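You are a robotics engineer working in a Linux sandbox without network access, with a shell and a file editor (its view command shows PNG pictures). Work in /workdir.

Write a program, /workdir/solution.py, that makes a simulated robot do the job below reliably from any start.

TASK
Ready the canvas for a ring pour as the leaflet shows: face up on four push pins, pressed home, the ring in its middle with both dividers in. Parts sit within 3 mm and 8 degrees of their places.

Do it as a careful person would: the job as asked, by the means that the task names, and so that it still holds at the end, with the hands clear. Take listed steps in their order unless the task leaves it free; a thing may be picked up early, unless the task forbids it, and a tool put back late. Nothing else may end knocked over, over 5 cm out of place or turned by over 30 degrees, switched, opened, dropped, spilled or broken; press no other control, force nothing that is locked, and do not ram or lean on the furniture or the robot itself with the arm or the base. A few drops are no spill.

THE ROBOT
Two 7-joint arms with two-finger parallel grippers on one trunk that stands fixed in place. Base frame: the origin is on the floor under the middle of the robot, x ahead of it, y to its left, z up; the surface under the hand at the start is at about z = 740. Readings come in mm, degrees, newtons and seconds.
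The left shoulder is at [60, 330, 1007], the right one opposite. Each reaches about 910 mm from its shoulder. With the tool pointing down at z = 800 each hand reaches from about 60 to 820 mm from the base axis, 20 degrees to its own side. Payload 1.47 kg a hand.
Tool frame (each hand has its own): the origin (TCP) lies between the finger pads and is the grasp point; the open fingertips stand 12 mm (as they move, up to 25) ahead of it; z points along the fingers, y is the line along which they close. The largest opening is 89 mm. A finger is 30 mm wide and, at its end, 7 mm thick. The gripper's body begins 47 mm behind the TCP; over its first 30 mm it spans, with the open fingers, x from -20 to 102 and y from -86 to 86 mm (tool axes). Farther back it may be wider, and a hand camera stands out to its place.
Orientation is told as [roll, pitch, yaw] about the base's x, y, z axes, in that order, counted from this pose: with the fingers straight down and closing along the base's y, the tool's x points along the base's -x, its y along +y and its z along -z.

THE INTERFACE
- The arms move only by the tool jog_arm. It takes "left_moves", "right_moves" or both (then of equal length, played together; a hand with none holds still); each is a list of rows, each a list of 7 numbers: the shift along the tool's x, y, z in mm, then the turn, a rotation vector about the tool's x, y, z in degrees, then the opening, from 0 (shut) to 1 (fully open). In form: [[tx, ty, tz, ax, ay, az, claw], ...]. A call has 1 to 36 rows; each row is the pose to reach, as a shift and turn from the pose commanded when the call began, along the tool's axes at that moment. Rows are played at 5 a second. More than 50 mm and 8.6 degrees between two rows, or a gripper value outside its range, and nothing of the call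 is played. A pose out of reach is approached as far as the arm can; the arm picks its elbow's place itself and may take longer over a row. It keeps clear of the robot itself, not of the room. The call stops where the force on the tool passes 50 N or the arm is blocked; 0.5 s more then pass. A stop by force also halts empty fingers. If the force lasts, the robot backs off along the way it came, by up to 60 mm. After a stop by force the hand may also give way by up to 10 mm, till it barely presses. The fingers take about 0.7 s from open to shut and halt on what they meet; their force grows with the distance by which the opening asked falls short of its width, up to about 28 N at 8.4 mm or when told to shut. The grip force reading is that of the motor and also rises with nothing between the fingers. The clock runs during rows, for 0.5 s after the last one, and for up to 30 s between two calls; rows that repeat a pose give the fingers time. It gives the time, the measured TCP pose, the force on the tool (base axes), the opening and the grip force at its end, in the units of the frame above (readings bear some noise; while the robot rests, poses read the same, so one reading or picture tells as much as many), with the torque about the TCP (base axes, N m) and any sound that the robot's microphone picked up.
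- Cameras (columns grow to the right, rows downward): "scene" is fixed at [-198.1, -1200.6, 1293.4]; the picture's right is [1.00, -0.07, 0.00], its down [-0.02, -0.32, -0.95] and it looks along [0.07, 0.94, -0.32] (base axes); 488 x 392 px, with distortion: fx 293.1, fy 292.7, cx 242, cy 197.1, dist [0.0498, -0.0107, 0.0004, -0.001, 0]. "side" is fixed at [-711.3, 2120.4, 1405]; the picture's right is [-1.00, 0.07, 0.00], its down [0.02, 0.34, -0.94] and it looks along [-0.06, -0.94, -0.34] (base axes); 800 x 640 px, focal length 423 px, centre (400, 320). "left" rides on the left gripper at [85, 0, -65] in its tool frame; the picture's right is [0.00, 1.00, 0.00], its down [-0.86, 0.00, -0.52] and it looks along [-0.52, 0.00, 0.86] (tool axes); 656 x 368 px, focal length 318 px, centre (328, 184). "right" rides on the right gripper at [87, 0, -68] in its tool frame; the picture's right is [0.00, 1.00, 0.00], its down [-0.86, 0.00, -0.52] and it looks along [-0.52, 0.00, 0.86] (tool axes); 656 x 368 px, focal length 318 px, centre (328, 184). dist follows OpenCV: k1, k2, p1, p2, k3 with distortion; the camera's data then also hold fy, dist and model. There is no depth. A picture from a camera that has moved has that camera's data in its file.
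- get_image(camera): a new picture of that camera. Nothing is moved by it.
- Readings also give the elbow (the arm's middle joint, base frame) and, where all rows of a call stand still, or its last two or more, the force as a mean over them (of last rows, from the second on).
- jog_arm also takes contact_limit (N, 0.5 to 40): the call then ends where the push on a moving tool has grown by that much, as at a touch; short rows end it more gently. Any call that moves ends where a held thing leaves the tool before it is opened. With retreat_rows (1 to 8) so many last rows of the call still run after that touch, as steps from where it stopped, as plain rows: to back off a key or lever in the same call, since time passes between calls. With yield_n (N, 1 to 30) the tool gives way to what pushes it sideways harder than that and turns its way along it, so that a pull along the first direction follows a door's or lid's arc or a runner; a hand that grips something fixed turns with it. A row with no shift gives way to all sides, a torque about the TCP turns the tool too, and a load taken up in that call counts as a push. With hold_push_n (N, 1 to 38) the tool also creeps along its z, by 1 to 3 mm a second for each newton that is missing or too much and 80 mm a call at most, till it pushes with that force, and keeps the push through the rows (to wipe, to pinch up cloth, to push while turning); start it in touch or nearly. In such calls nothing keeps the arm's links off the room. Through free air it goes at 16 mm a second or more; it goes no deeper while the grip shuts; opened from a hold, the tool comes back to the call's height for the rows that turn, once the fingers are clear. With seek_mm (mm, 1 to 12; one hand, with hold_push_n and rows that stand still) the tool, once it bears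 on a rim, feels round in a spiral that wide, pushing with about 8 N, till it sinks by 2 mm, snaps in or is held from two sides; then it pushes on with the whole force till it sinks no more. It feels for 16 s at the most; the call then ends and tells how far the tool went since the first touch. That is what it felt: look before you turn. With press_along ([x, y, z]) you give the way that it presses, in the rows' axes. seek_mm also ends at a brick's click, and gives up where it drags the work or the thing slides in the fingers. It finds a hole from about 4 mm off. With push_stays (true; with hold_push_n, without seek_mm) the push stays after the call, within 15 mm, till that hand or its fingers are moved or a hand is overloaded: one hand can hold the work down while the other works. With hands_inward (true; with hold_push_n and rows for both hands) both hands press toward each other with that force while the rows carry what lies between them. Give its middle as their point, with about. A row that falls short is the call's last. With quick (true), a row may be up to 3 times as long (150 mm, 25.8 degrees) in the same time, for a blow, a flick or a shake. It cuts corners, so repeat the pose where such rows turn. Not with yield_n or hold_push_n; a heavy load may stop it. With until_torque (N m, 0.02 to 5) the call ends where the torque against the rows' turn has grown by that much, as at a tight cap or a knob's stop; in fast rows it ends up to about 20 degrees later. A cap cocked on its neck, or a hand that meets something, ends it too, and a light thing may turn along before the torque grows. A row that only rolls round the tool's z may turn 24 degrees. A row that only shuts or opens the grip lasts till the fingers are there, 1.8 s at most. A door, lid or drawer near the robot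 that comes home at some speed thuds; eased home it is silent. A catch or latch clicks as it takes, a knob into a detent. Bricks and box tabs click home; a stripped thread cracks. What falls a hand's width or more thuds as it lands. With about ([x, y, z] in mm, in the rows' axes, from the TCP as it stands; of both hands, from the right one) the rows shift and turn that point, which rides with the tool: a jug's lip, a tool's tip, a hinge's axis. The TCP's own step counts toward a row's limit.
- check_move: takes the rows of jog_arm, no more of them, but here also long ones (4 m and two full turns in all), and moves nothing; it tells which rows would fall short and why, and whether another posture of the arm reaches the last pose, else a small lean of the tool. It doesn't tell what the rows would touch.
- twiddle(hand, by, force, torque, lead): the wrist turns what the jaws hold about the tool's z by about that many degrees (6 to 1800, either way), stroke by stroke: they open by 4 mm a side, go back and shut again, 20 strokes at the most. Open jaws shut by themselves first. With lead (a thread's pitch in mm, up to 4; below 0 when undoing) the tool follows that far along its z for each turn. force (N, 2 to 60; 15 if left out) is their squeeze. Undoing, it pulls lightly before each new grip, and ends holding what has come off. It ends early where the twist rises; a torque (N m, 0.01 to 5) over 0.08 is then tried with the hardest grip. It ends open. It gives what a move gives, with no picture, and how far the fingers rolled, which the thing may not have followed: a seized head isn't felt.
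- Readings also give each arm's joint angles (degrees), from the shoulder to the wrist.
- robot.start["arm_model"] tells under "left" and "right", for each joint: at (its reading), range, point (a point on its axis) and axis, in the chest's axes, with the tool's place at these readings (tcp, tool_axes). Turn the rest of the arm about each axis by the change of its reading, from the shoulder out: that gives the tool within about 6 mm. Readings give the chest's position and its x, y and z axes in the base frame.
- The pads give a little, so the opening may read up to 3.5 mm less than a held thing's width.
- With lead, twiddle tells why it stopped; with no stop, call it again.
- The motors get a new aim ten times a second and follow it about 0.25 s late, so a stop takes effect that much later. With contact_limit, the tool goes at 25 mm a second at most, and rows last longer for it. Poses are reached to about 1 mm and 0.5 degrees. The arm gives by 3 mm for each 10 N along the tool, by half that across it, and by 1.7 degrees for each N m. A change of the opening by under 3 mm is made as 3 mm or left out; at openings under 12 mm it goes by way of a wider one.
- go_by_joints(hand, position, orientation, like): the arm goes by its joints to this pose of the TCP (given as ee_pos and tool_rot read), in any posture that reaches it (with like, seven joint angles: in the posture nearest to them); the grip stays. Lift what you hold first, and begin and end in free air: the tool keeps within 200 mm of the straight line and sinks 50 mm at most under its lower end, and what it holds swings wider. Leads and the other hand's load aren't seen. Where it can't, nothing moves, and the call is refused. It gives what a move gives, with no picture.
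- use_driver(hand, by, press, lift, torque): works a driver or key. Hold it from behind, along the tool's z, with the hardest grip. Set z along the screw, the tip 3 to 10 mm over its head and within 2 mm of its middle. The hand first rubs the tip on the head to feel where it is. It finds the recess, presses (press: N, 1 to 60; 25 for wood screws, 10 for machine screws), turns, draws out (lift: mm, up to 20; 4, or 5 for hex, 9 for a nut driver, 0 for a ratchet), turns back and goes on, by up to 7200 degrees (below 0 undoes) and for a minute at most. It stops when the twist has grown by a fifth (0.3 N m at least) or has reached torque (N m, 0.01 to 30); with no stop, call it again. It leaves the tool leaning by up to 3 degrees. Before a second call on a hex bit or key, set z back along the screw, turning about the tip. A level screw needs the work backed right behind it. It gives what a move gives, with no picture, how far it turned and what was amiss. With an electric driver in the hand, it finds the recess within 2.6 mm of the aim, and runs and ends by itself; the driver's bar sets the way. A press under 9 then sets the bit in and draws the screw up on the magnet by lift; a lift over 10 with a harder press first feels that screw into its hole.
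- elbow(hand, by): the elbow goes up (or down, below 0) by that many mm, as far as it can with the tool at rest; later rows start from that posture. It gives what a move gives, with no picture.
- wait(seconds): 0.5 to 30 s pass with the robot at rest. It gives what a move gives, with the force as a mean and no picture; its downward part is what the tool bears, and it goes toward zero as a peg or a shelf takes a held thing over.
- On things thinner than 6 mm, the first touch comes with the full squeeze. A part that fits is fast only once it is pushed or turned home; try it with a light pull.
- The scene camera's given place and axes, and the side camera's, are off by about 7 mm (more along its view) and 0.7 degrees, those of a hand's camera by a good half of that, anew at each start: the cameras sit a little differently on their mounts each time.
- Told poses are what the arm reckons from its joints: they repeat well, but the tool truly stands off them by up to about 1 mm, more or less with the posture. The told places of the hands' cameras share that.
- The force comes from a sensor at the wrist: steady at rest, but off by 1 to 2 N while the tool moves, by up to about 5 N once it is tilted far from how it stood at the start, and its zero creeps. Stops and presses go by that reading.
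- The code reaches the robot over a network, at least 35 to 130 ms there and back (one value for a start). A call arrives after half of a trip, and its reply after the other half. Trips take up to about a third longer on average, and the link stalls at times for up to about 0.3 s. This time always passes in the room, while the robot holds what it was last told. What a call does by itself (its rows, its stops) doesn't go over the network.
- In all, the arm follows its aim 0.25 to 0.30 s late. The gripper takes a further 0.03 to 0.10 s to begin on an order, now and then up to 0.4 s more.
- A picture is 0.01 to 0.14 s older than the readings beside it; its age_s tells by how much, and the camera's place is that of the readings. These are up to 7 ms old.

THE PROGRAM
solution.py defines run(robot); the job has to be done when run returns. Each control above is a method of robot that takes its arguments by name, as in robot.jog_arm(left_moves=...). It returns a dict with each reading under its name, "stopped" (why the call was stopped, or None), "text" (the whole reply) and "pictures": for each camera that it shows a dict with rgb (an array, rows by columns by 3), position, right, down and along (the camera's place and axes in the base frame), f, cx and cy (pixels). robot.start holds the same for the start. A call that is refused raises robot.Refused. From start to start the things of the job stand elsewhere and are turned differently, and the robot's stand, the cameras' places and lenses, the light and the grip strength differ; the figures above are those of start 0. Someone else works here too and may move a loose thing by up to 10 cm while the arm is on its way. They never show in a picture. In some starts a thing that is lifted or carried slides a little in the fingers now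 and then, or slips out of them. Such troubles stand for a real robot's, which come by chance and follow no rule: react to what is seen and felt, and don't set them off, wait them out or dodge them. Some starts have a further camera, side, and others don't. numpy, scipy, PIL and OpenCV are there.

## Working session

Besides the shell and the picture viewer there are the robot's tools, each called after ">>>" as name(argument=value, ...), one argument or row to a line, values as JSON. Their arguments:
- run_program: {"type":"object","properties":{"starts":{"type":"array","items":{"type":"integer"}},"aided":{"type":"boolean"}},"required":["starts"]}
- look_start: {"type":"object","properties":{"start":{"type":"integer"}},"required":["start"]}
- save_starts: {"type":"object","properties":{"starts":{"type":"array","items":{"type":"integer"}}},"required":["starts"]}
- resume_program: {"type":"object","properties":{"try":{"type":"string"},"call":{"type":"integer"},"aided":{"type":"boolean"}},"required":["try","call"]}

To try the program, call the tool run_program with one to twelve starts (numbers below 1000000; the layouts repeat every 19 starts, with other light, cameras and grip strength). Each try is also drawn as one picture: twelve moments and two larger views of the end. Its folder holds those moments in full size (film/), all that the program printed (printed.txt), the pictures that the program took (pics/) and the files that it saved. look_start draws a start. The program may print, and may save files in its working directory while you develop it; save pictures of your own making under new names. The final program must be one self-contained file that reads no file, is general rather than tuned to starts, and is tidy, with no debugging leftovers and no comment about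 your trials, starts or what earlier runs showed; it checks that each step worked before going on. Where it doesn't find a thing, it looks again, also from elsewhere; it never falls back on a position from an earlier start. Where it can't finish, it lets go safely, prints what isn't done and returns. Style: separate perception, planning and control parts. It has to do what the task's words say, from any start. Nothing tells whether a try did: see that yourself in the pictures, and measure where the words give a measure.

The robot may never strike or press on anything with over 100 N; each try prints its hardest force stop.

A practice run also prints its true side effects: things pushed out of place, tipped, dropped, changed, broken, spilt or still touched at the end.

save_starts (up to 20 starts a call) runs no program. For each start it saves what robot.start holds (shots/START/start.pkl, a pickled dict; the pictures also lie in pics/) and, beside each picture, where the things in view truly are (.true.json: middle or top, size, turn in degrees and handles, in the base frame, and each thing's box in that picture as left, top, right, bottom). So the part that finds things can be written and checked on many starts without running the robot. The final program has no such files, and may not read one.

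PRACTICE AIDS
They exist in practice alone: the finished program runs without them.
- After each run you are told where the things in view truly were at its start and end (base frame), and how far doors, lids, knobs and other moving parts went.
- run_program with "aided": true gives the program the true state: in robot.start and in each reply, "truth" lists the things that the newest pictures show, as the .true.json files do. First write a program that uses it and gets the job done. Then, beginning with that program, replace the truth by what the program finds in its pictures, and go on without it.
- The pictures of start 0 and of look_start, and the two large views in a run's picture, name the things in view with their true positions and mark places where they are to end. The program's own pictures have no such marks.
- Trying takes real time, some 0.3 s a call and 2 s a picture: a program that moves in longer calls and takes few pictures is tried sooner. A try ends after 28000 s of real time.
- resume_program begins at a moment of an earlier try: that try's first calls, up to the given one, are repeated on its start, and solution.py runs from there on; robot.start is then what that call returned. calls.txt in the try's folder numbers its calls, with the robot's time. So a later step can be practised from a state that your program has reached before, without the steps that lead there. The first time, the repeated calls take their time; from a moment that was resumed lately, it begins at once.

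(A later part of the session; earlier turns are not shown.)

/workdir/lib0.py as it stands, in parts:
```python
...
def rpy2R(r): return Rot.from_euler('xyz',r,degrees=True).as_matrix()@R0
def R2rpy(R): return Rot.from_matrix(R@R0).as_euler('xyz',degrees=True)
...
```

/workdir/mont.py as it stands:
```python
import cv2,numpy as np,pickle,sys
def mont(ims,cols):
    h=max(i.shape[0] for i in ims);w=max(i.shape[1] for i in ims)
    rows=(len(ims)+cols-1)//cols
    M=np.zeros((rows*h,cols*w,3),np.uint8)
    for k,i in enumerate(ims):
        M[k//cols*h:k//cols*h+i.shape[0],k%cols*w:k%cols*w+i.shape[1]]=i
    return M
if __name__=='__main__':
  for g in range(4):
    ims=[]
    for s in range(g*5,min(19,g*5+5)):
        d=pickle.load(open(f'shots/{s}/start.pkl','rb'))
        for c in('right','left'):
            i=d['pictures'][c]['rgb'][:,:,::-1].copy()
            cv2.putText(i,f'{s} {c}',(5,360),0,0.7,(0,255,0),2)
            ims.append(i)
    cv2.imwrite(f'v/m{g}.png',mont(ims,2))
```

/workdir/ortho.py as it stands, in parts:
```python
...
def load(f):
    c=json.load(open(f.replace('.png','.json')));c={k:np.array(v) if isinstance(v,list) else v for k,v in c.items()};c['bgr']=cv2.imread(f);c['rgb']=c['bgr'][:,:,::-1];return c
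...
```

View /workdir/v/a.png

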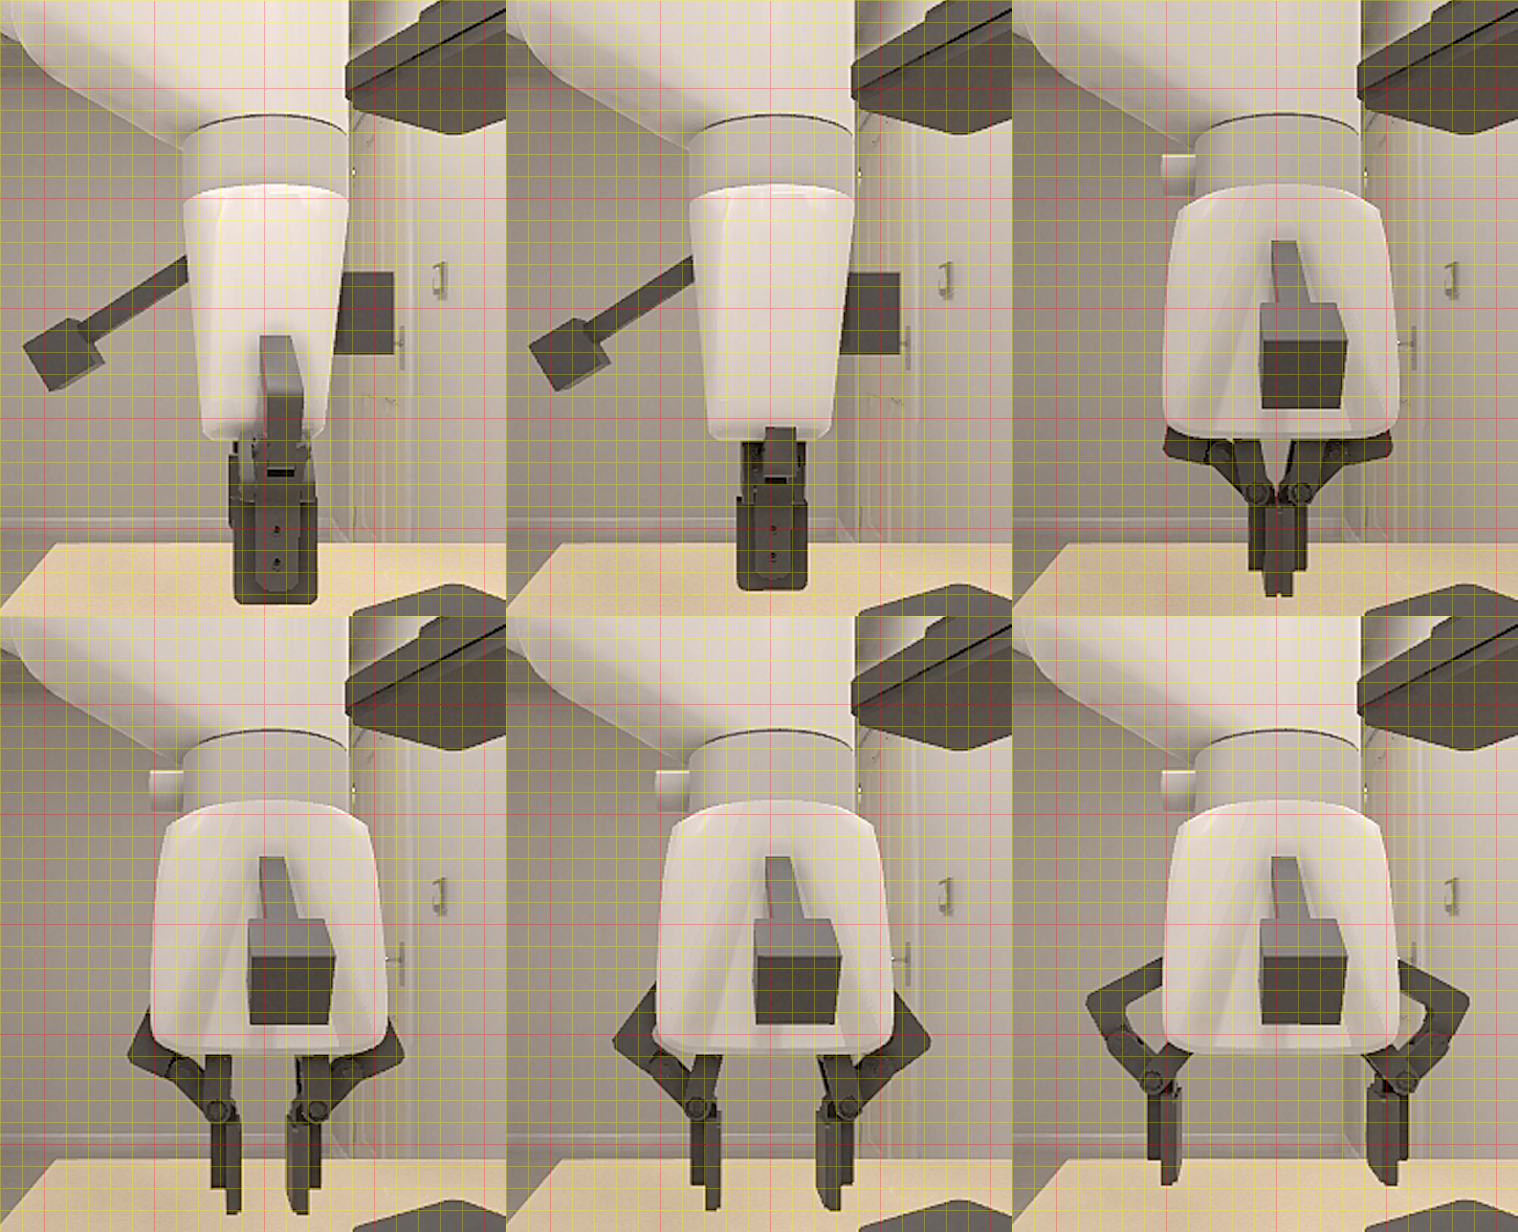

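View /workdir/v/b.png

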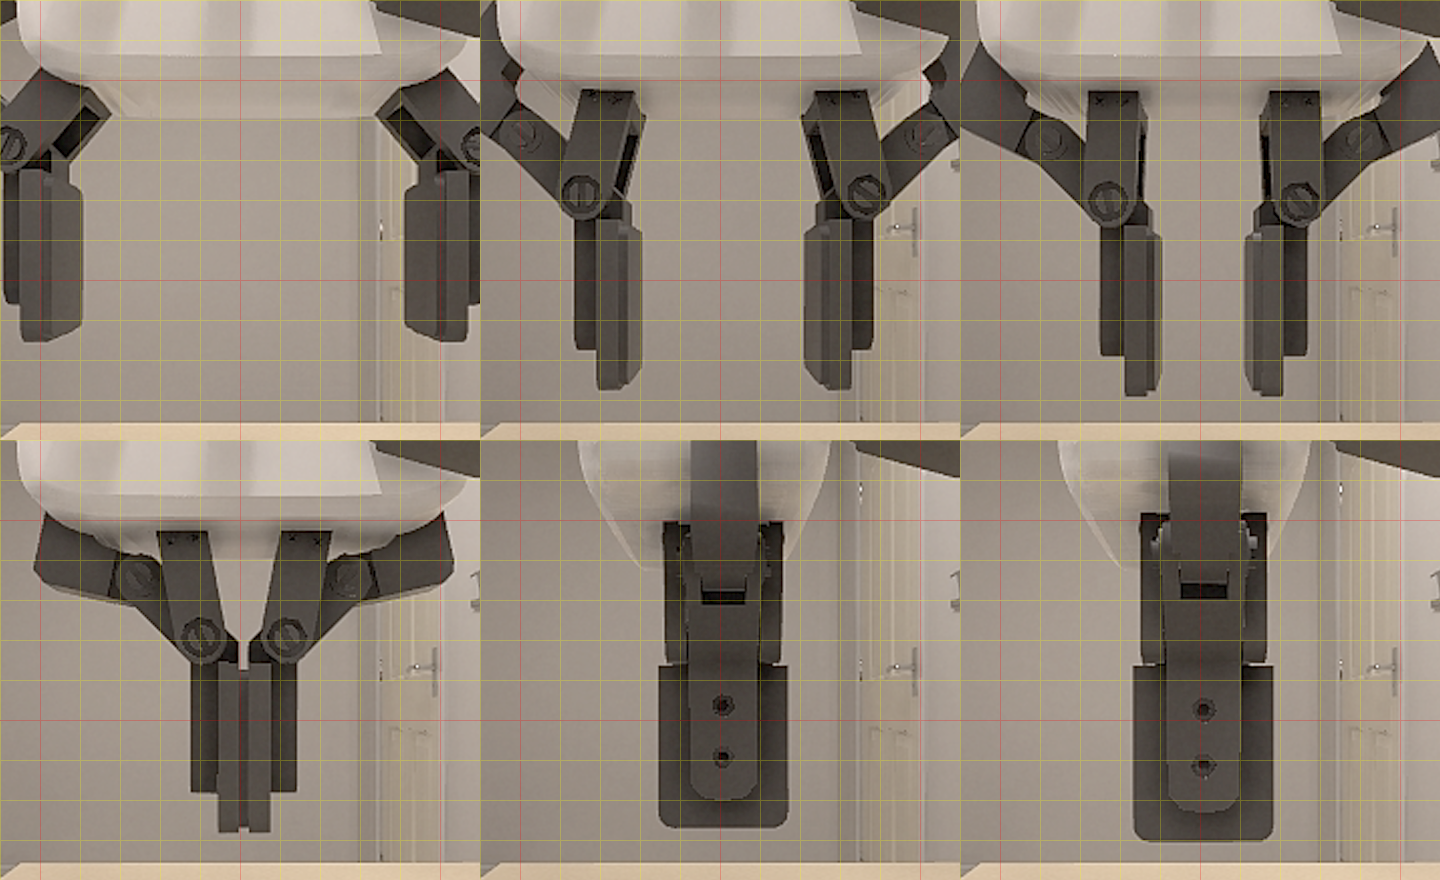

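```bash
cd /workdir; cat > kin.py <<'E'
import numpy as np,pickle
from scipy.spatial.transform import Rotation as Rot
from lib0 import rpy2R,R2rpy
def rot(a,t):
    K=np.array([[0,-a[2],a[1]],[a[2],0,-a[0]],[-a[1],a[0],0]]);return np.eye(3)+np.sin(t)*K+(1-np.cos(t))*K@K
class Kin:
    def __init__(s,st,n):
        m=st['arm_model'][n];s.at=np.array(m['at']);s.pt=np.array(m['point'])+st['chest position'];s.ax=np.array(m['axis']);s.ax/=np.linalg.norm(s.ax,axis=1)[:,None]
        s.tcp=np.array(m['tcp'])+st['chest position'];s.R=Rot.from_matrix(np.array(m['tool_axes']).T).as_matrix();s.rng=np.array(m['range']);s.n=n
    def fk(s,q):
        R=np.eye(3);t=np.zeros(3);P=[];A=[]
        for i in range(7):
            P.append(R@s.pt[i]+t);A.append(R@s.ax[i])
            r=rot(s.ax[i],np.radians(q[i]-s.at[i]));t=t+R@(s.pt[i]-r@s.pt[i]);R=R@r
        return R@s.tcp+t,R@s.R,np.array(P),np.array(A)
    def ik(s,p,R,q,it=30,pull=0.0):
        q=np.array(q,float)
        for k in range(it):
            c,Rc,P,A=s.fk(q);e=np.r_[(p-c)/300,Rot.from_matrix(R@Rc.T).as_rotvec()]
            J=np.r_[np.cross(A,c-P).T/300,A.T];Ji=J.T@np.linalg.inv(J@J.T+1e-4*np.eye(6))
            dq=Ji@e
            if pull: g=np.zeros(7);g[2]=-np.radians(q[2])*pull;dq+=(np.eye(7)-Ji@J)@g
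            m=np.abs(dq).max()
            if m>0.3:dq*=0.3/m
            q+=np.degrees(dq)
            if m<1e-4:break
        return q,np.linalg.norm(e)
    def path(s,q,p,R,pull=0.0):
        p0,R0,_,_=s.fk(q);rv=Rot.from_matrix(R0.T@R).as_rotvec();n=int(max(np.linalg.norm(p-p0)/30,np.linalg.norm(rv)/0.1))+1
        mg=999;q6=999
        for k in range(1,n+1):
            q,e=s.ik(p0+(p-p0)*k/n,R0@Rot.from_rotvec(rv*k/n).as_matrix(),q,pull=pull)
            mg=min(mg,(q-s.rng[:,0]).min(),(s.rng[:,1]-q).min());q6=min(q6,abs(q[5]))
        return q,e,mg,q6
def frame(z,x):
    z=np.array(z,float);z/=np.linalg.norm(z);x=np.array(x,float);x=x-z*(x@z);x/=np.linalg.norm(x);return np.array([x,np.cross(z,x),z]).T
st=pickle.load(open('shots/0/start.pkl','rb'));KL=Kin(st,'left');KR=Kin(st,'right')
def show(K,poses,q=None,pull=0.1):
    q=K.at if q is None else q
    for p,R in poses:
        R=rpy2R(R) if np.shape(R)==(3,) else R
        q,e,mg,q6=K.path(q,np.array(p,float),R,pull)
        P=K.fk(q)[2]
        print(K.n,np.round(p),np.round(R2rpy(R)),'q',np.round(q),'e%.3f'%e,'margin %.0f q6min %.0f'%(mg,q6),'elb',np.round(P[3]),'wr',np.round(P[5]))
    return q
if __name__=='__main__':
    np.set_printoptions(suppress=True,linewidth=200)
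    print(KL.fk([56.0, -1.2, -28.7, 129.8, -0.7, 51.3, -62.3])[:2]); print(KR.fk([146.5, -111.3, -87.4, 94.4, -23.2, 61.5, -175.6])[0])
    show(KL,[([450,130,900],[0,0,0]),([450,130,900],[0,0,90]),([450,130,900],[0,0,0])],pull=0)
    for H in ([420,0,880],[470,90,880],[460,-160,880]):
        print('H',H)
        show(KL,[(H,[0,0,90]),(H,frame([0,-1,-1],[0,-1,1]))])
        show(KL,[(H,[0,0,90]),(H,[0,0,180]),(H,[0,0,270]),(H,frame([0,-1,-1],[0,1,-1]))])
        show(KR,[(H,[0,0,-90]),(H,frame([0,1,-1],[0,1,1]))])
        show(KR,[(H,[0,0,-90]),(H,[0,0,-180]),(H,[0,0,-270]),(H,frame([0,1,-1],[0,-1,-1]))])
        show(KR,[(H,[0,0,-90]),(H,[0,0,-180]),(H,frame([0,1,-1],[1,0,0]))])
        show(KR,[(H,[0,0,0]),(H,frame([0,1,-1],[-1,0,0]))])
        print('canvas')
        E=np.array([H[0],H[1]+100,900.]);s,c=np.sin(np.radians(12)),np.cos(np.radians(12))
        show(KL,[(E+[0,0,150],[0,0,0]),(E,frame([0,-c,-s],[-1,0,0])),(E-[0,0,85],frame([0,-c,-s],[-1,0,0]))])
        show(KL,[(E+[0,0,150],[0,0,90]),(E+[0,0,150],[0,0,180]),(E,frame([0,-c,-s],[1,0,0])),(E-[0,0,85],frame([0,-c,-s],[1,0,0]))])
E
python3 kin.py
```

```text
(array([450.0267494 , 129.43641976, 900.1029428 ]), array([[-0.0006828 , -0.99999942, -0.00083587],
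       [-0.99999976,  0.00068292, -0.00014371],
       [ 0.00014428,  0.00083577, -0.99999964]]))
[490.71365627  73.16952362 905.23759956]
left [450 130 900] [0. 0. 0.] q [  62.   -1.  -35.  130.   -1.   51. -152.] e0.000 margin 23 q6min 51 elb [ 103.  312. 1301.] wr [ 383.  165. 1147.]
left [450 130 900] [ 0.  0. 90.] q [ 61.  -1. -33. 130.  -1.  51. -62.] e0.000 margin 29 q6min 51 elb [ 103.  312. 1301.] wr [ 383.  166. 1147.]
left [450 130 900] [0. 0. 0.] q [  62.   -1.  -35.  130.   -1.   51. -152.] e0.000 margin 23 q6min 51 elb [ 103.  312. 1301.] wr [ 383.  165. 1147.]
H [420, 0, 880]
left [420   0 880] [ 0.  0. 90.] q [ 42.   9.   0. 120.  -0.  50. -47.] e0.000 margin 26 q6min 50 elb [ 134.  262. 1287.] wr [ 364.   51. 1127.]
left [420   0 880] [ 0. 45. 90.] q [  32.    3.   -0.  137.   75.   39. -120.] e0.000 margin 44 q6min 33 elb [ 118.  294. 1297.] wr [ 354.  148. 1081.]
left [420   0 880] [ 0.  0. 90.] q [ 42.   9.   0. 120.  -0.  50. -47.] e0.000 margin 26 q6min 50 elb [ 134.  262. 1287.] wr [ 364.   51. 1127.]
left [420   0 880] [  0.   0. 180.] q [ 43.   9.  -0. 120.   0.  50.  42.] e0.000 margin 61 q6min 50 elb [ 134.  262. 1287.] wr [ 364.   51. 1127.]
left [420   0 880] [  0.   0. -90.] q [ 43.   9.  -0. 120.   0.  50. 133.] e0.000 margin 42 q6min 50 elb [ 134.  262. 1287.] wr [ 364.   51. 1127.]
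left [420   0 880] [  0. -45. -90.] q [ 32.   3.  -0. 137.  75.  39.  60.] e0.000 margin 44 q6min 33 elb [ 118.  294. 1297.] wr [ 354.  148. 1081.]
right [420   0 880] [  0.   0. -90.] q [ 43.   9.  -0. 120.   0.  50. -47.] e0.000 margin 38 q6min 50 elb [ 134. -262. 1287.] wr [ 364.  -51. 1127.]
right [420   0 880] [  0.  45. -90.] q [  32.    3.   -0.  137.   75.   38. -120.] e0.000 margin 44 q6min 33 elb [ 118. -294. 1297.] wr [ 354. -148. 1081.]
right [420   0 880] [  0.   0. -90.] q [ 43.   9.  -0. 120.   0.  50. -47.] e0.000 margin 38 q6min 50 elb [ 134. -262. 1287.] wr [ 364.  -51. 1127.]
right [420   0 880] [   0.    0. -180.] q [ 43.   9.  -0. 120.   0.  50.  42.] e0.000 margin 61 q6min 50 elb [ 134. -262. 1287.] wr [ 364.  -51. 1127.]
right [420   0 880] [ 0.  0. 90.] q [ 43.   9.  -0. 120.   0.  50. 132.] e0.000 margin 43 q6min 50 elb [ 134. -262. 1287.] wr [ 364.  -51. 1127.]
right [420   0 880] [  0. -45.  90.] q [ 32.   3.  -0. 137.  75.  39.  60.] e0.000 margin 44 q6min 33 elb [ 118. -294. 1297.] wr [ 354. -148. 1081.]
right [420   0 880] [  0.   0. -90.] q [ 43.   9.  -0. 120.   0.  50. -47.] e0.000 margin 38 q6min 50 elb [ 134. -262. 1287.] wr [ 364.  -51. 1127.]
right [420   0 880] [   0.    0. -180.] q [ 43.   9.  -0. 120.   0.  50.  42.] e0.000 margin 61 q6min 50 elb [ 134. -262. 1287.] wr [ 364.  -51. 1127.]
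right [420   0 880] [-45.   0. 180.] q [ 32.   3.  -0. 137.  75.  39. -30.] e0.000 margin 44 q6min 33 elb [ 118. -294. 1297.] wr [ 354. -148. 1081.]
right [420   0 880] [0. 0. 0.] q [  42.    9.    0.  120.   -0.   50. -137.] e0.000 margin 33 q6min 50 elb [ 134. -262. 1287.] wr [ 364.  -51. 1127.]
right [420   0 880] [45.  0.  0.] q [  32.    3.   -0.  137.   75.   39. -210.] e0.000 margin -35 q6min 33 elb [ 118. -294. 1297.] wr [ 354. -148. 1081.]
canvas
left [ 420.  100. 1050.] [0. 0. 0.] q [  32.  -10.    0.  114.    0.   76. -147.] e0.000 margin 23 q6min 76 elb [  60.  330. 1305.] wr [ 356.  141. 1297.]
left [420. 100. 900.] [-78.   0.   0.] q [   1.   10.   -0.  143.   85.   79. -242.] e0.000 margin -67 q6min 54 elb [ 160.  329. 1287.] wr [ 385.  327. 1017.]
left [420. 100. 815.] [-78.   0.   0.] q [   1.   26.    0.  139.   87.   78. -254.] e0.000 margin -79 q6min 78 elb [ 235.  328. 1248.] wr [400. 326. 938.]
left [ 420.  100. 1050.] [ 0.  0. 90.] q [ 32. -10.   0. 114.   0.  76. -57.] e0.000 margin 26 q6min 76 elb [  60.  330. 1305.] wr [ 356.  141. 1297.]
left [ 420.  100. 1050.] [  0.   0. 180.] q [ 32. -10.   0. 114.   0.  76.  33.] e0.000 margin 67 q6min 76 elb [  60.  330. 1305.] wr [ 356.  141. 1297.]
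left [420. 100. 900.] [  78.    0. -180.] q [  1.  10.  -0. 143.  85.  79. -62.] e0.000 margin 36 q6min 54 elb [ 160.  329. 1287.] wr [ 385.  327. 1017.]
left [420. 100. 815.] [  78.    0. -180.] q [  1.  26.   0. 139.  87.  78. -74.] e0.000 margin 39 q6min 78 elb [ 235.  328. 1248.] wr [400. 326. 938.]
H [470, 90, 880]
left [470  90 880] [ 0.  0. 90.] q [ 30.   7.   0. 123.  -0.  49. -60.] e0.000 margin 25 q6min 49 elb [ 137.  285. 1291.] wr [ 404.  128. 1127.]
left [470  90 880] [ 0. 45. 90.] q [  16.    5.   -0.  134.   65.   49. -124.] e0.000 margin 47 q6min 40 elb [ 135.  309. 1294.] wr [ 407.  235. 1084.]
left [470  90 880] [ 0.  0. 90.] q [ 30.   7.   0. 123.  -0.  49. -60.] e0.000 margin 25 q6min 49 elb [ 137.  285. 1291.] wr [ 404.  128. 1127.]
left [470  90 880] [  0.   0. 180.] q [ 30.   7.  -0. 123.   0.  49.  30.] e0.000 margin 58 q6min 49 elb [ 137.  285. 1291.] wr [ 404.  128. 1127.]
left [470  90 880] [  0.   0. -90.] q [ 30.   7.  -0. 123.   0.  49. 120.] e0.000 margin 55 q6min 49 elb [ 137.  285. 1291.] wr [ 404.  128. 1127.]
left [470  90 880] [  0. -45. -90.] q [ 16.   5.  -0. 134.  65.  49.  56.] e0.000 margin 47 q6min 40 elb [ 135.  309. 1294.] wr [ 407.  235. 1084.]
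right [470  90 880] [  0.   0. -90.] q [ 46.  27.  -0.  95.   0.  58. -44.] e0.000 margin 39 q6min 58 elb [ 185. -201. 1244.] wr [ 417.   36. 1127.]
right [470  90 880] [  0.  45. -90.] q [  37.   18.    1.  119.   73.   35. -112.] e0.000 margin 62 q6min 33 elb [ 170. -245. 1270.] wr [ 399.  -65. 1074.]
right [470  90 880] [  0.   0. -90.] q [ 46.  27.  -0.  95.   0.  58. -44.] e0.000 margin 39 q6min 58 elb [ 185. -201. 1244.] wr [ 417.   36. 1127.]
right [470  90 880] [   0.    0. -180.] q [46. 27. -0. 95.  0. 58. 46.] e0.000 margin 86 q6min 58 elb [ 185. -201. 1244.] wr [ 417.   36. 1127.]
right [470  90 880] [ 0.  0. 90.] q [ 46.  27.  -0.  95.   0.  58. 136.] e0.000 margin 39 q6min 58 elb [ 185. -201. 1244.] wr [ 417.   36. 1127.]
right [470  90 880] [  0. -45.  90.] q [ 37.  18.   1. 119.  73.  35.  68.] e0.000 margin 44 q6min 33 elb [ 170. -245. 1270.] wr [ 399.  -65. 1074.]
right [470  90 880] [  0.   0. -90.] q [ 46.  27.  -0.  95.   0.  58. -44.] e0.000 margin 39 q6min 58 elb [ 185. -201. 1244.] wr [ 417.   36. 1127.]
right [470  90 880] [   0.    0. -180.] q [46. 27. -0. 95.  0. 58. 46.] e0.000 margin 86 q6min 58 elb [ 185. -201. 1244.] wr [ 417.   36. 1127.]
right [470  90 880] [-45.   0. 180.] q [ 37.  18.   1. 119.  73.  35. -22.] e0.000 margin 62 q6min 33 elb [ 170. -245. 1270.] wr [ 399.  -65. 1074.]
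right [470  90 880] [0. 0. 0.] q [  46.   27.    0.   95.   -0.   58. -134.] e0.000 margin 33 q6min 58 elb [ 186. -201. 1244.] wr [ 417.   36. 1127.]
right [470  90 880] [45.  0.  0.] q [  37.   18.    1.  119.   73.   35. -202.] e0.000 margin -27 q6min 33 elb [ 170. -245. 1270.] wr [ 399.  -65. 1074.]
canvas
left [ 470.  190. 1050.] [0. 0. 0.] q [  22.   -9.   -3.  113.   -0.   76. -161.] e0.000 margin 14 q6min 76 elb [  67.  330. 1305.] wr [ 398.  215. 1297.]
left [470. 190. 900.] [-78.   0.   0.] q [ -13.   18.   -0.  131.   73.   86. -240.] e0.000 margin -65 q6min 64 elb [ 196.  362. 1270.] wr [ 432.  418. 1016.]
left [470. 190. 815.] [-78.   0.   0.] q [ -13.   32.    0.  127.   74.   83. -250.] e0.000 margin -75 q6min 83 elb [ 254.  374. 1229.] wr [444. 417. 936.]
left [ 470.  190. 1050.] [ 0.  0. 90.] q [ 19.  -9.   0. 113.   0.  76. -71.] e0.000 margin 25 q6min 76 elb [  66.  328. 1305.] wr [ 398.  215. 1297.]
left [ 470.  190. 1050.] [  0.   0. 180.] q [ 19.  -9.   0. 113.   0.  76.  19.] e0.000 margin 68 q6min 76 elb [  66.  328. 1305.] wr [ 398.  215. 1297.]
left [470. 190. 900.] [  78.    0. -180.] q [-13.  18.  -0. 131.  73.  86. -60.] e0.000 margin 47 q6min 64 elb [ 196.  362. 1270.] wr [ 432.  418. 1016.]
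left [470. 190. 815.] [  78.    0. -180.] q [-13.  32.   0. 127.  74.  83. -70.] e0.000 margin 51 q6min 83 elb [ 254.  374. 1229.] wr [443. 417. 936.]
H [460, -160, 880]
left [ 460 -160  880] [ 0.  0. 90.] q [ 51.  36.  -0.  80.   0.  63. -39.] e0.000 margin 27 q6min 62 elb [ 196.  163. 1212.] wr [ 412. -101. 1127.]
left [ 460 -160  880] [ 0. 45. 90.] q [  44.   24.    1.  111.   73.   31. -105.] e0.000 margin 70 q6min 30 elb [ 178.  214. 1254.] wr [ 387.    0. 1069.]
left [ 460 -160  880] [ 0.  0. 90.] q [ 51.  36.  -0.  80.   0.  63. -39.] e0.000 margin 27 q6min 62 elb [ 196.  163. 1212.] wr [ 412. -101. 1127.]
left [ 460 -160  880] [  0.   0. 180.] q [51. 36. -0. 80.  0. 63. 51.] e0.000 margin 82 q6min 63 elb [ 196.  162. 1212.] wr [ 412. -101. 1127.]
left [ 460 -160  880] [  0.   0. -90.] q [ 51.  36.  -0.  80.   0.  63. 141.] e0.000 margin 34 q6min 63 elb [ 196.  162. 1212.] wr [ 412. -101. 1127.]
left [ 460 -160  880] [  0. -45. -90.] q [ 44.  24.   1. 111.  73.  31.  75.] e0.000 margin 38 q6min 30 elb [ 178.  214. 1254.] wr [ 387.    0. 1069.]
right [ 460 -160  880] [  0.   0. -90.] q [ 23.   0.  -0. 132.  -0.  48. -67.] e0.000 margin 37 q6min 48 elb [ 109. -309. 1300.] wr [ 390. -190. 1127.]
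right [ 460 -160  880] [  0.  45. -90.] q [   5.    2.   -0.  138.   60.   55. -128.] e0.000 margin 43 q6min 43 elb [ 120. -325. 1298.] wr [ 400. -302. 1088.]
right [ 460 -160  880] [  0.   0. -90.] q [ 23.   0.  -0. 132.  -0.  48. -67.] e0.000 margin 37 q6min 48 elb [ 109. -309. 1300.] wr [ 390. -190. 1127.]
right [ 460 -160  880] [   0.    0. -180.] q [ 23.   0.  -0. 132.  -0.  48.  23.] e0.000 margin 49 q6min 48 elb [ 109. -309. 1300.] wr [ 390. -190. 1127.]
right [ 460 -160  880] [ 0.  0. 90.] q [ 23.   0.  -0. 132.  -0.  48. 113.] e0.000 margin 49 q6min 48 elb [ 109. -309. 1300.] wr [ 390. -190. 1127.]
right [ 460 -160  880] [  0. -45.  90.] q [  5.   2.  -0. 138.  60.  55.  52.] e0.000 margin 43 q6min 43 elb [ 120. -325. 1298.] wr [ 400. -302. 1087.]
right [ 460 -160  880] [  0.   0. -90.] q [ 23.   0.  -0. 132.  -0.  48. -67.] e0.000 margin 37 q6min 48 elb [ 109. -309. 1300.] wr [ 390. -190. 1127.]
right [ 460 -160  880] [   0.    0. -180.] q [ 23.   0.  -0. 132.  -0.  48.  23.] e0.000 margin 49 q6min 48 elb [ 109. -309. 1300.] wr [ 390. -190. 1127.]
right [ 460 -160  880] [-45.   0. 180.] q [  5.   2.  -0. 138.  60.  55. -38.] e0.000 margin 43 q6min 43 elb [ 120. -325. 1298.] wr [ 400. -302. 1088.]
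right [ 460 -160  880] [0. 0. 0.] q [  23.    0.   -0.  132.   -0.   48. -157.] e0.000 margin 18 q6min 48 elb [ 109. -309. 1300.] wr [ 390. -190. 1127.]
right [ 460 -160  880] [45.  0.  0.] q [   5.    2.   -0.  138.   60.   55. -218.] e0.000 margin -43 q6min 43 elb [ 120. -325. 1298.] wr [ 400. -302. 1088.]
canvas
left [ 460.  -60. 1050.] [0. 0. 0.] q [  44.   16.    0.   83.   -0.   81. -136.] e0.000 margin 22 q6min 78 elb [ 155.  238. 1274.] wr [ 406.   -7. 1297.]
left [460. -60. 900.] [-78.   0.   0.] q [  24.   20.   -0.  128.  105.   67. -239.] e0.000 margin -64 q6min 41 elb [ 196.  269. 1265.] wr [ 420.  168. 1015.]
left [460. -60. 815.] [-78.   0.   0.] q [  24.   33.   -0.  124.  108.   70. -248.] e0.000 margin -73 q6min 68 elb [ 248.  248. 1223.] wr [432. 167. 935.]
left [ 460.  -60. 1050.] [ 0.  0. 90.] q [ 44.  16.  -0.  83.   0.  81. -46.] e0.000 margin 26 q6min 78 elb [ 155.  238. 1274.] wr [ 406.   -7. 1297.]
left [ 460.  -60. 1050.] [  0.   0. 180.] q [44. 16. -0. 83.  0. 81. 44.] e0.000 margin 86 q6min 81 elb [ 155.  238. 1274.] wr [ 406.   -7. 1297.]
left [460. -60. 900.] [  78.    0. -180.] q [ 24.  20.  -0. 128. 105.  67. -59.] e0.000 margin 53 q6min 41 elb [ 196.  269. 1265.] wr [ 420.  168. 1015.]
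left [460. -60. 815.] [  78.    0. -180.] q [ 24.  33.  -0. 124. 108.  70. -68.] e0.000 margin 54 q6min 68 elb [ 248.  248. 1223.] wr [432. 167. 935.]
```

```bash
cd /workdir; python3 -c "
import pickle
for s in range(19):
    d=pickle.load(open(f'shots/{s}/start.pkl','rb'))
    print(s,d['left_joint angles'],d['right_joint angles'])
"
python3 - <<'E'
import cv2
for g in (2,3):
    i=cv2.imread(f'/workdir/v/m{g}.png'); cv2.imwrite(f'/workdir/v/m{g}s.png',cv2.resize(i,None,fx=0.62,fy=0.62,interpolation=cv2.INTER_AREA))
from mont import mont
cv2.imwrite('/workdir/v/a.png',mont([cv2.imread(f'/workdir/v/m{g}s.png') for g in (2,3)],2))
E
```

```text
0 [58.7, -20.6, -30.9, 117.9, -10.5, 80.1, -148.7] [46.3, -15.0, -8.1, 112.0, -2.2, 82.9, -141.2]
1 [69.7, -22.8, -40.6, 123.6, -15.3, 74.6, -144.5] [29.9, -5.9, -0.5, 115.4, -0.1, 70.6, -150.6]
2 [62.3, -30.0, -24.2, 120.9, -11.8, 86.9, -138.2] [30.5, -4.7, 0.1, 109.9, 0.0, 74.8, -149.5]
3 [53.9, -27.8, -42.1, 128.8, -19.0, 73.5, -159.2] [30.2, -4.2, 0.0, 117.3, 0.0, 66.9, -149.9]
4 [70.8, -49.7, -37.5, 124.3, -28.0, 97.8, -139.7] [36.3, -6.3, 5.6, 106.2, 0.6, 80.2, -138.3]
5 [61.0, -22.9, -22.1, 118.0, -8.4, 83.5, -138.6] [76.9, -39.0, -42.1, 118.5, -25.0, 92.1, -139.0]
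6 [68.7, -12.5, -37.6, 114.3, -7.8, 75.8, -146.3] [78.8, -34.2, -47.9, 127.2, -25.2, 78.5, -138.3]
7 [39.7, -14.3, -14.1, 120.4, -3.5, 73.5, -153.0] [83.2, -20.5, -51.3, 122.2, -16.7, 71.7, -140.9]
8 [92.8, -27.0, -68.0, 118.5, -26.1, 73.9, -145.2] [80.9, -29.7, -48.3, 122.6, -22.1, 78.9, -139.1]
9 [119.5, -34.8, -97.3, 99.3, -35.3, 78.3, -151.1] [53.7, -9.9, -24.8, 119.1, -4.4, 69.9, -149.2]
10 [40.0, -10.7, -12.8, 120.9, -2.5, 69.5, -151.8] [73.9, -36.0, -62.0, 126.0, -32.5, 75.3, -153.3]
11 [28.9, -0.2, 4.4, 110.5, 0.0, 69.7, -146.7] [-65.3, -39.2, 52.0, 127.2, 30.3, 80.9, 154.2]
12 [53.0, -24.9, -27.2, 116.8, -11.2, 85.7, -151.2] [65.6, -16.7, -48.5, 120.0, -13.2, 71.7, -157.5]
13 [37.4, -22.9, -16.0, 124.0, -6.3, 78.2, -156.1] [81.3, -28.3, -49.1, 123.0, -21.5, 77.3, -139.2]
14 [39.5, -11.0, -13.2, 124.3, -2.7, 66.5, -152.3] [-81.5, 28.8, 98.3, 111.1, -29.5, 75.4, -154.1]
15 [-33.1, -15.9, -17.5, 121.9, -4.8, 73.4, 131.4] [24.1, -0.5, 4.1, 104.7, 0.1, 75.8, -151.7]
16 [40.0, -9.0, -12.5, 122.9, -2.1, 65.9, -151.5] [93.6, -42.1, -55.5, 115.5, -33.5, 91.3, -134.5]
17 [38.6, -18.8, -14.8, 119.7, -4.9, 78.5, -154.5] [82.0, -28.4, -46.8, 114.7, -20.4, 85.9, -139.6]
18 [71.9, -47.1, -39.7, 125.9, -28.0, 93.3, -139.3] [39.0, -6.4, 3.0, 106.3, 0.3, 80.0, -138.1]
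```

View /workdir/v/a.png

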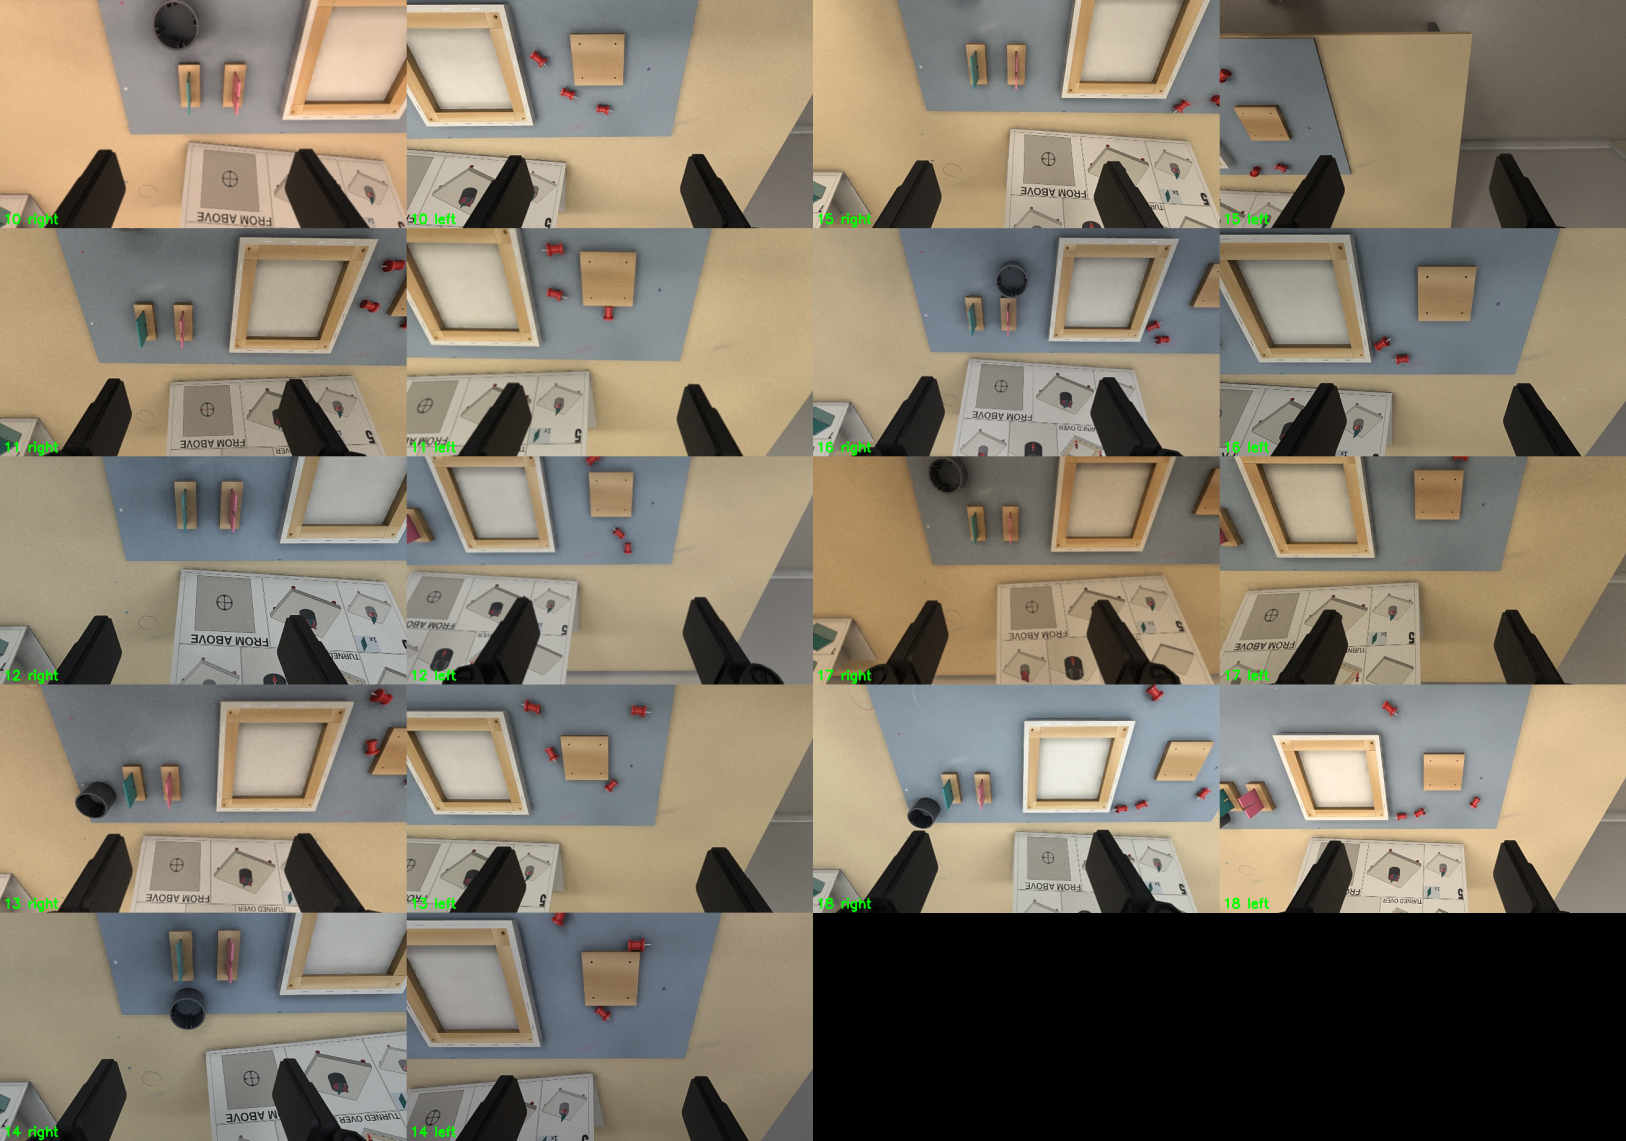

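```bash
mkdir -p /workdir/src; cd /workdir; cat > src/a_head.py <<'E'
"""Ready a canvas for a ring pour.

One hand picks each lying push pin and passes it to the other, which presses it into a corner of
the frame. The hands then turn the canvas over between them, the ring goes into the middle, and
the pink and the teal divider go into the ring. All lengths are mm, in the robot's base frame.
"""
import cv2
import numpy as np
from scipy import ndimage
from scipy.optimize import least_squares
from scipy.spatial.transform import Rotation

E
cat > src/b_geom.py <<'E'
# ======================================================================================
# Geometry
# ======================================================================================

EX, EY, EZ = np.eye(3)
TOOL_DOWN = np.diag([-1.0, 1.0, -1.0])


class Failure(Exception):
    """A step that cannot be completed."""


def unit(v):
    v = np.asarray(v, float)
    return v / np.linalg.norm(v)


def heading(degrees):
    a = np.radians(degrees)
    return np.array([np.cos(a), np.sin(a), 0.0])


def bearing(v):
    return np.degrees(np.arctan2(v[1], v[0]))


def wrap(degrees, period=360.0):
    return (degrees + period / 2) % period - period / 2


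def turn(axis, degrees):
    return Rotation.from_rotvec(unit(axis) * np.radians(degrees)).as_matrix()


def rotvec(matrix):
    return Rotation.from_matrix(matrix).as_rotvec(degrees=True)


def frame(z, x):
    """Axes (as columns) with the given z, and x as near to the given one as may be."""
    z = unit(z)
    x = unit(x - z * np.dot(x, z))
    return np.column_stack([x, np.cross(z, x), z])


def tool_axes(yaw, pitch=0.0, roll=0.0):
    return Rotation.from_euler("xyz", [roll, pitch, yaw], degrees=True).as_matrix() @ TOOL_DOWN


def at_height(point, z):
    return np.array([point[0], point[1], z], float)


E
cat > src/e_kin.py <<'E'
class Kinematics:
    """The joint model of one arm, for choosing motions that stay within the joints' ranges."""

    def __init__(self, start, name):
        model = start["arm_model"][name]
        chest, axes = np.array(start["chest position"]), np.array(start["chest axes"])
        self.zero = np.array(model["at"], float)
        self.limits = np.array(model["range"], float)
        self.points = chest + np.array(model["point"]) @ axes
        self.axes = np.array([unit(a) for a in np.array(model["axis"]) @ axes])
        self.tcp = chest + np.array(model["tcp"]) @ axes
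        self.tool = Rotation.from_matrix((np.array(model["tool_axes"]) @ axes).T).as_matrix()

    def forward(self, joints):
        steps = Rotation.from_rotvec(self.axes * np.radians(joints - self.zero)[:, None]).as_matrix()
        rot, shift, points, axes = np.eye(3), np.zeros(3), [], []
        for step, point, axis in zip(steps, self.points, self.axes):
            points.append(rot @ point + shift)
            axes.append(rot @ axis)
            shift = shift + rot @ (point - step @ point)
            rot = rot @ step
        return rot @ self.tcp + shift, rot @ self.tool, np.array(points), np.array(axes)

    def solve(self, position, axes, joints):
        """Joint angles near the given ones for a pose, and whether they reach it."""
        joints = np.array(joints, float)
        for _ in range(25):
            tcp, tool, points, joint_axes = self.forward(joints)
            error = np.r_[(position - tcp) / 300, np.radians(rotvec(axes @ tool.T))]
            if np.linalg.norm(error) < 1e-3:
                return joints, True
            jacobian = np.r_[np.cross(joint_axes, tcp - points).T / 300, joint_axes.T]
            step = jacobian.T @ np.linalg.solve(jacobian @ jacobian.T + 1e-4 * np.eye(6), error)
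            joints += np.degrees(step * min(1.0, 0.3 / np.abs(step).max()))
        return joints, False

    def margin(self, joints):
        return min((joints - self.limits[:, 0]).min(), (self.limits[:, 1] - joints).min())

    def follow(self, poses, joints):
        """The joints at the end of a path, and their least distance from a limit on the way."""
        least = np.inf
        for position, axes in poses:
            joints, reached = self.solve(position, axes, joints)
            least = min(least, self.margin(joints) if reached else -360.0)
        return joints, least

    def natural(self, position, axes):
        """The elbow-up posture for a pose, or None where there is none."""
        shoulder = self.points[0]
        swing = bearing(position - shoulder) * self.axes[0][2]
        seed = np.array([swing, 5.0, 0.0, 120.0, 0.0, 55.0, 0.0])
        begin = self.forward(seed)[:2]
        joints, least = self.follow(path_between(begin, (position, axes), 8), seed)
        joints[6] = wrap(joints[6])
        return joints if least > -360 else None


def path_between(begin, end, count, laps=0, ease=False):
    """Poses from begin to end: straight, the tool's z swung the short way, with extra laps about it."""
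    (p0, r0), (p1, r1) = begin, end
    swing, twist = swing_and_twist(r0, r1)
    shares = np.arange(1, count + 1) / count
    if ease:
        shares = shares - 0.6 * np.sin(2 * np.pi * shares) / (2 * np.pi)
    return [(p0 + (p1 - p0) * s,
             Rotation.from_rotvec(swing * s, degrees=True).as_matrix() @ r0 @ turn(EZ, (twist + 360 * laps) * s))
            for s in shares]


def swing_and_twist(r0, r1):
    normal = np.cross(r0[:, 2], r1[:, 2])
    size = np.linalg.norm(normal)
    swing = normal / max(size, 1e-9) * np.degrees(np.arctan2(size, r0[:, 2] @ r1[:, 2]))
    rest = (Rotation.from_rotvec(swing, degrees=True).as_matrix() @ r0).T @ r1
    return swing, np.degrees(np.arctan2(rest[1, 0], rest[0, 0]))


E
cat > src/g_arm.py <<'E'
# ======================================================================================
# Control
# ======================================================================================

class Arm:
    """One arm: moves to poses given in the base frame, and keeps its latest readings."""

    MAX_ROWS = 36

    def __init__(self, robot, name):
        self.robot, self.name = robot, name
        self.side = 1.0 if name == "left" else -1.0
        self.kinematics = Kinematics(robot.start, name)
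        self.reply = robot.start
        self.opening = min(self.width, FULL_OPENING)
        self.resync()

    def reading(self, key):
        return np.array(self.reply[f"{self.name}_{key}"], float)

    @property
    def position(self):
        return self.reading("ee_pos")

    @property
    def axes(self):
        roll, pitch, yaw = self.reading("tool_rot")
        return tool_axes(yaw, pitch, roll)

    @property
    def joints(self):
        return self.reading("joint angles")

    @property
    def force(self):
        return self.reading("ft_force")

    @property
    def width(self):
        return float(self.reading("grip_width"))

    def resync(self):
        self.aim = (self.position, self.axes)

    def play(self, poses, **options):
        """Runs through poses, one a row; a third entry of a pose is its opening. Tells if it was stopped."""
        while poses:
            origin, axes = self.aim
            rows = []
            for pose in poses[:self.MAX_ROWS]:
                spin = rotvec(axes.T @ pose[1])
                if np.linalg.norm(spin) > 170:
                    break
                if len(pose) > 2:
                    self.opening = pose[2]
                claw = float(np.clip(self.opening / FULL_OPENING, 0, 1))
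                rows.append([float(v) for v in (*(axes.T @ (pose[0] - origin)), *spin, claw)])
            self.reply = self.robot.jog_arm(**{f"{self.name}_moves": rows}, **options)
            trace(self, rows, options)
            if self.reply["stopped"]:
                self.resync()
                return True
            self.aim, poses = tuple(poses[len(rows) - 1][:2]), poses[len(rows):]
        return False

    def route(self, position, axes, speed, spin):
        """The rows to a pose, turning the wrist the way round that its range allows."""
        goal = (np.asarray(position, float), axes)
        swing, twist = swing_and_twist(self.aim[1], axes)
        laps = 0
        if np.linalg.norm(swing) + abs(twist) > 5:
            ends = {n: self.kinematics.follow(path_between(self.aim, goal, 12, n), self.joints)[0][6]
                    for n in (0, -int(np.sign(twist)))}
            laps = min(ends, key=lambda n: abs(ends[n]))
        angle = np.hypot(np.linalg.norm(swing), twist + 360 * laps)
        seconds = max(np.linalg.norm(goal[0] - self.aim[0]) / speed, angle / spin)
        return path_between(self.aim, goal, max(1, int(np.ceil(seconds * 5))), laps, ease=True)

    def move(self, position, axes=None, opening=None, speed=145.0, spin=25.0, **options):
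        """A move that is meant to be free; speed in mm/s, spin in degrees/s."""
        if opening is not None:
            self.opening = opening
        axes = self.aim[1] if axes is None else axes
        stopped = self.play(self.route(position, axes, speed, spin), **options)
        if np.linalg.norm(self.position - self.aim[0]) > 6 or np.linalg.norm(rotvec(self.axes.T @ self.aim[1])) > 3:
            self.resync()
            return False
        return not stopped

    def settle(self, position, axes=None, **options):
        """Moves to a pose in free air and takes out what error the arm leaves."""
        axes = self.aim[1] if axes is None else axes
        arrived = self.move(position, axes, **options)
        for _ in range(2):
            self.play([self.aim] * 2)
            self.resync()
            if np.linalg.norm(self.position - position) < 0.3 and np.linalg.norm(rotvec(self.axes.T @ axes)) < 0.25:
                break
            self.move(position, axes)
        return arrived

    def shift(self, by, **options):
        return self.move(self.aim[0] + by, **options)

    def touch(self, by, limit, speed=10.0):
        """Goes along a shift until the push has grown by limit. Tells whether it touched."""
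        count = max(1, int(np.ceil(np.linalg.norm(by) / speed * 5)))
        return self.play(path_between(self.aim, (self.aim[0] + by, self.aim[1]), count), contact_limit=limit)

    def grip(self, opening, rows=4):
        self.opening = opening
        self.play([self.aim] * rows)
        return self.width

    def rest(self, seconds=0.5):
        """Waits, and gives the mean force on the tool."""
        self.reply = self.robot.wait(seconds=seconds)
        return self.force

    def unwind(self, position, axes):
        """Goes to a pose in the elbow-up posture, whatever posture the arm has now."""
        like = self.kinematics.natural(position, axes)
        rpy = Rotation.from_matrix(axes @ TOOL_DOWN).as_euler("xyz", degrees=True)
        try:
            self.reply = self.robot.go_by_joints(hand=self.name, position=[float(v) for v in position],
                                                 orientation=[float(v) for v in rpy], like=[float(v) for v in like])
            trace(self, [], {"unwind": np.round(like)})
            self.resync()
        except self.robot.Refused as why:
            print("refused", why)
            self.move(position, axes)

    def picture(self):
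        return self.robot.get_image(camera=self.name)["pictures"][self.name]


E
cat > src/z_trace.py <<'E'
import pickle
def trace(arm, rows, options):
    r = arm.reply
    extra = [l for l in r['text'].split('\n') if not l.startswith(('left', 'right', 'chest', 'time_s'))]
    print(f"  [{r['time_s']:.1f}] {arm.name[0]} n{len(rows)} {options or ''} at", r[arm.name + '_ee_pos'], r[arm.name + '_tool_rot'], 'F', r[arm.name + '_ft_force'], 'T', r[arm.name + '_wrist_torque'],
          'w', r[arm.name + '_grip_width'], r[arm.name + '_grasp_force'], 'q', [int(v) for v in r[arm.name + '_joint angles']], ' | '.join(extra))
E
cat > e3.py <<'E'
FULL_OPENING=89.0
CAM=np.array([86.,0,-66.5]); LOOK=np.array([-0.517,0,0.856])
def cam_pose(target,dist,axes):
    return np.array(target)-axes@(CAM+LOOK*dist),axes
def run(robot):
    L,R=Arm(robot,'left'),Arm(robot,'right')
    th={t['name']:t for t in robot.start['truth']}
    C=np.array(th['primed canvas']['centre'])+[0,0,9]
    for a in (L,R):
        a.move(at_height(a.position,1100))
    home={a:cam_pose([450,a.side*200,750],430,tool_axes(180,31)) for a in (L,R)}
    for a in (L,R): a.unwind(*home[a])
    for a in (L,R): a.picture()
    for a,o in ((L,R),(R,L)):
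        o.move([330,o.side*380,1080])
        for yaw,pitch,roll,d in [(180,31,0,270),(90,0,0,290),(0,10,0,290),(270,10,0,290),(180,20,25,270)]:
            yaw=yaw*a.side
            if yaw==0:yaw=a.side*25
            a.settle(*cam_pose(C,d,tool_axes(yaw,pitch,roll*a.side)));a.picture()
        a.move(*home[a])
    R.move([330,-380,1080])
    seen=[]
    for t in robot.start['truth']:
        if t['name']=='push pin':
            for yaw in (90,180):
                L.move(*cam_pose(t['centre'],165,tool_axes(yaw,10)));L.picture()
    L.move([330,380,1080])
    for yaw in (-90,-180):
        R.move(*cam_pose(np.array(th['pouring ring']['centre'])+[0,0,23],165,tool_axes(yaw,31)));R.picture()
    D=(np.array(th['pink divider']['centre'])+th['teal divider']['centre'])/2+[0,0,20]
    for yaw,p in ((-180,25),(-90,0),(-270,0)):
        R.move(*cam_pose(D,200,tool_axes(yaw,p)));R.picture()
E
cat src/a_head.py src/b_geom.py src/e_kin.py src/g_arm.py src/z_trace.py e3.py > solution.py
```

```text
(no output)
```

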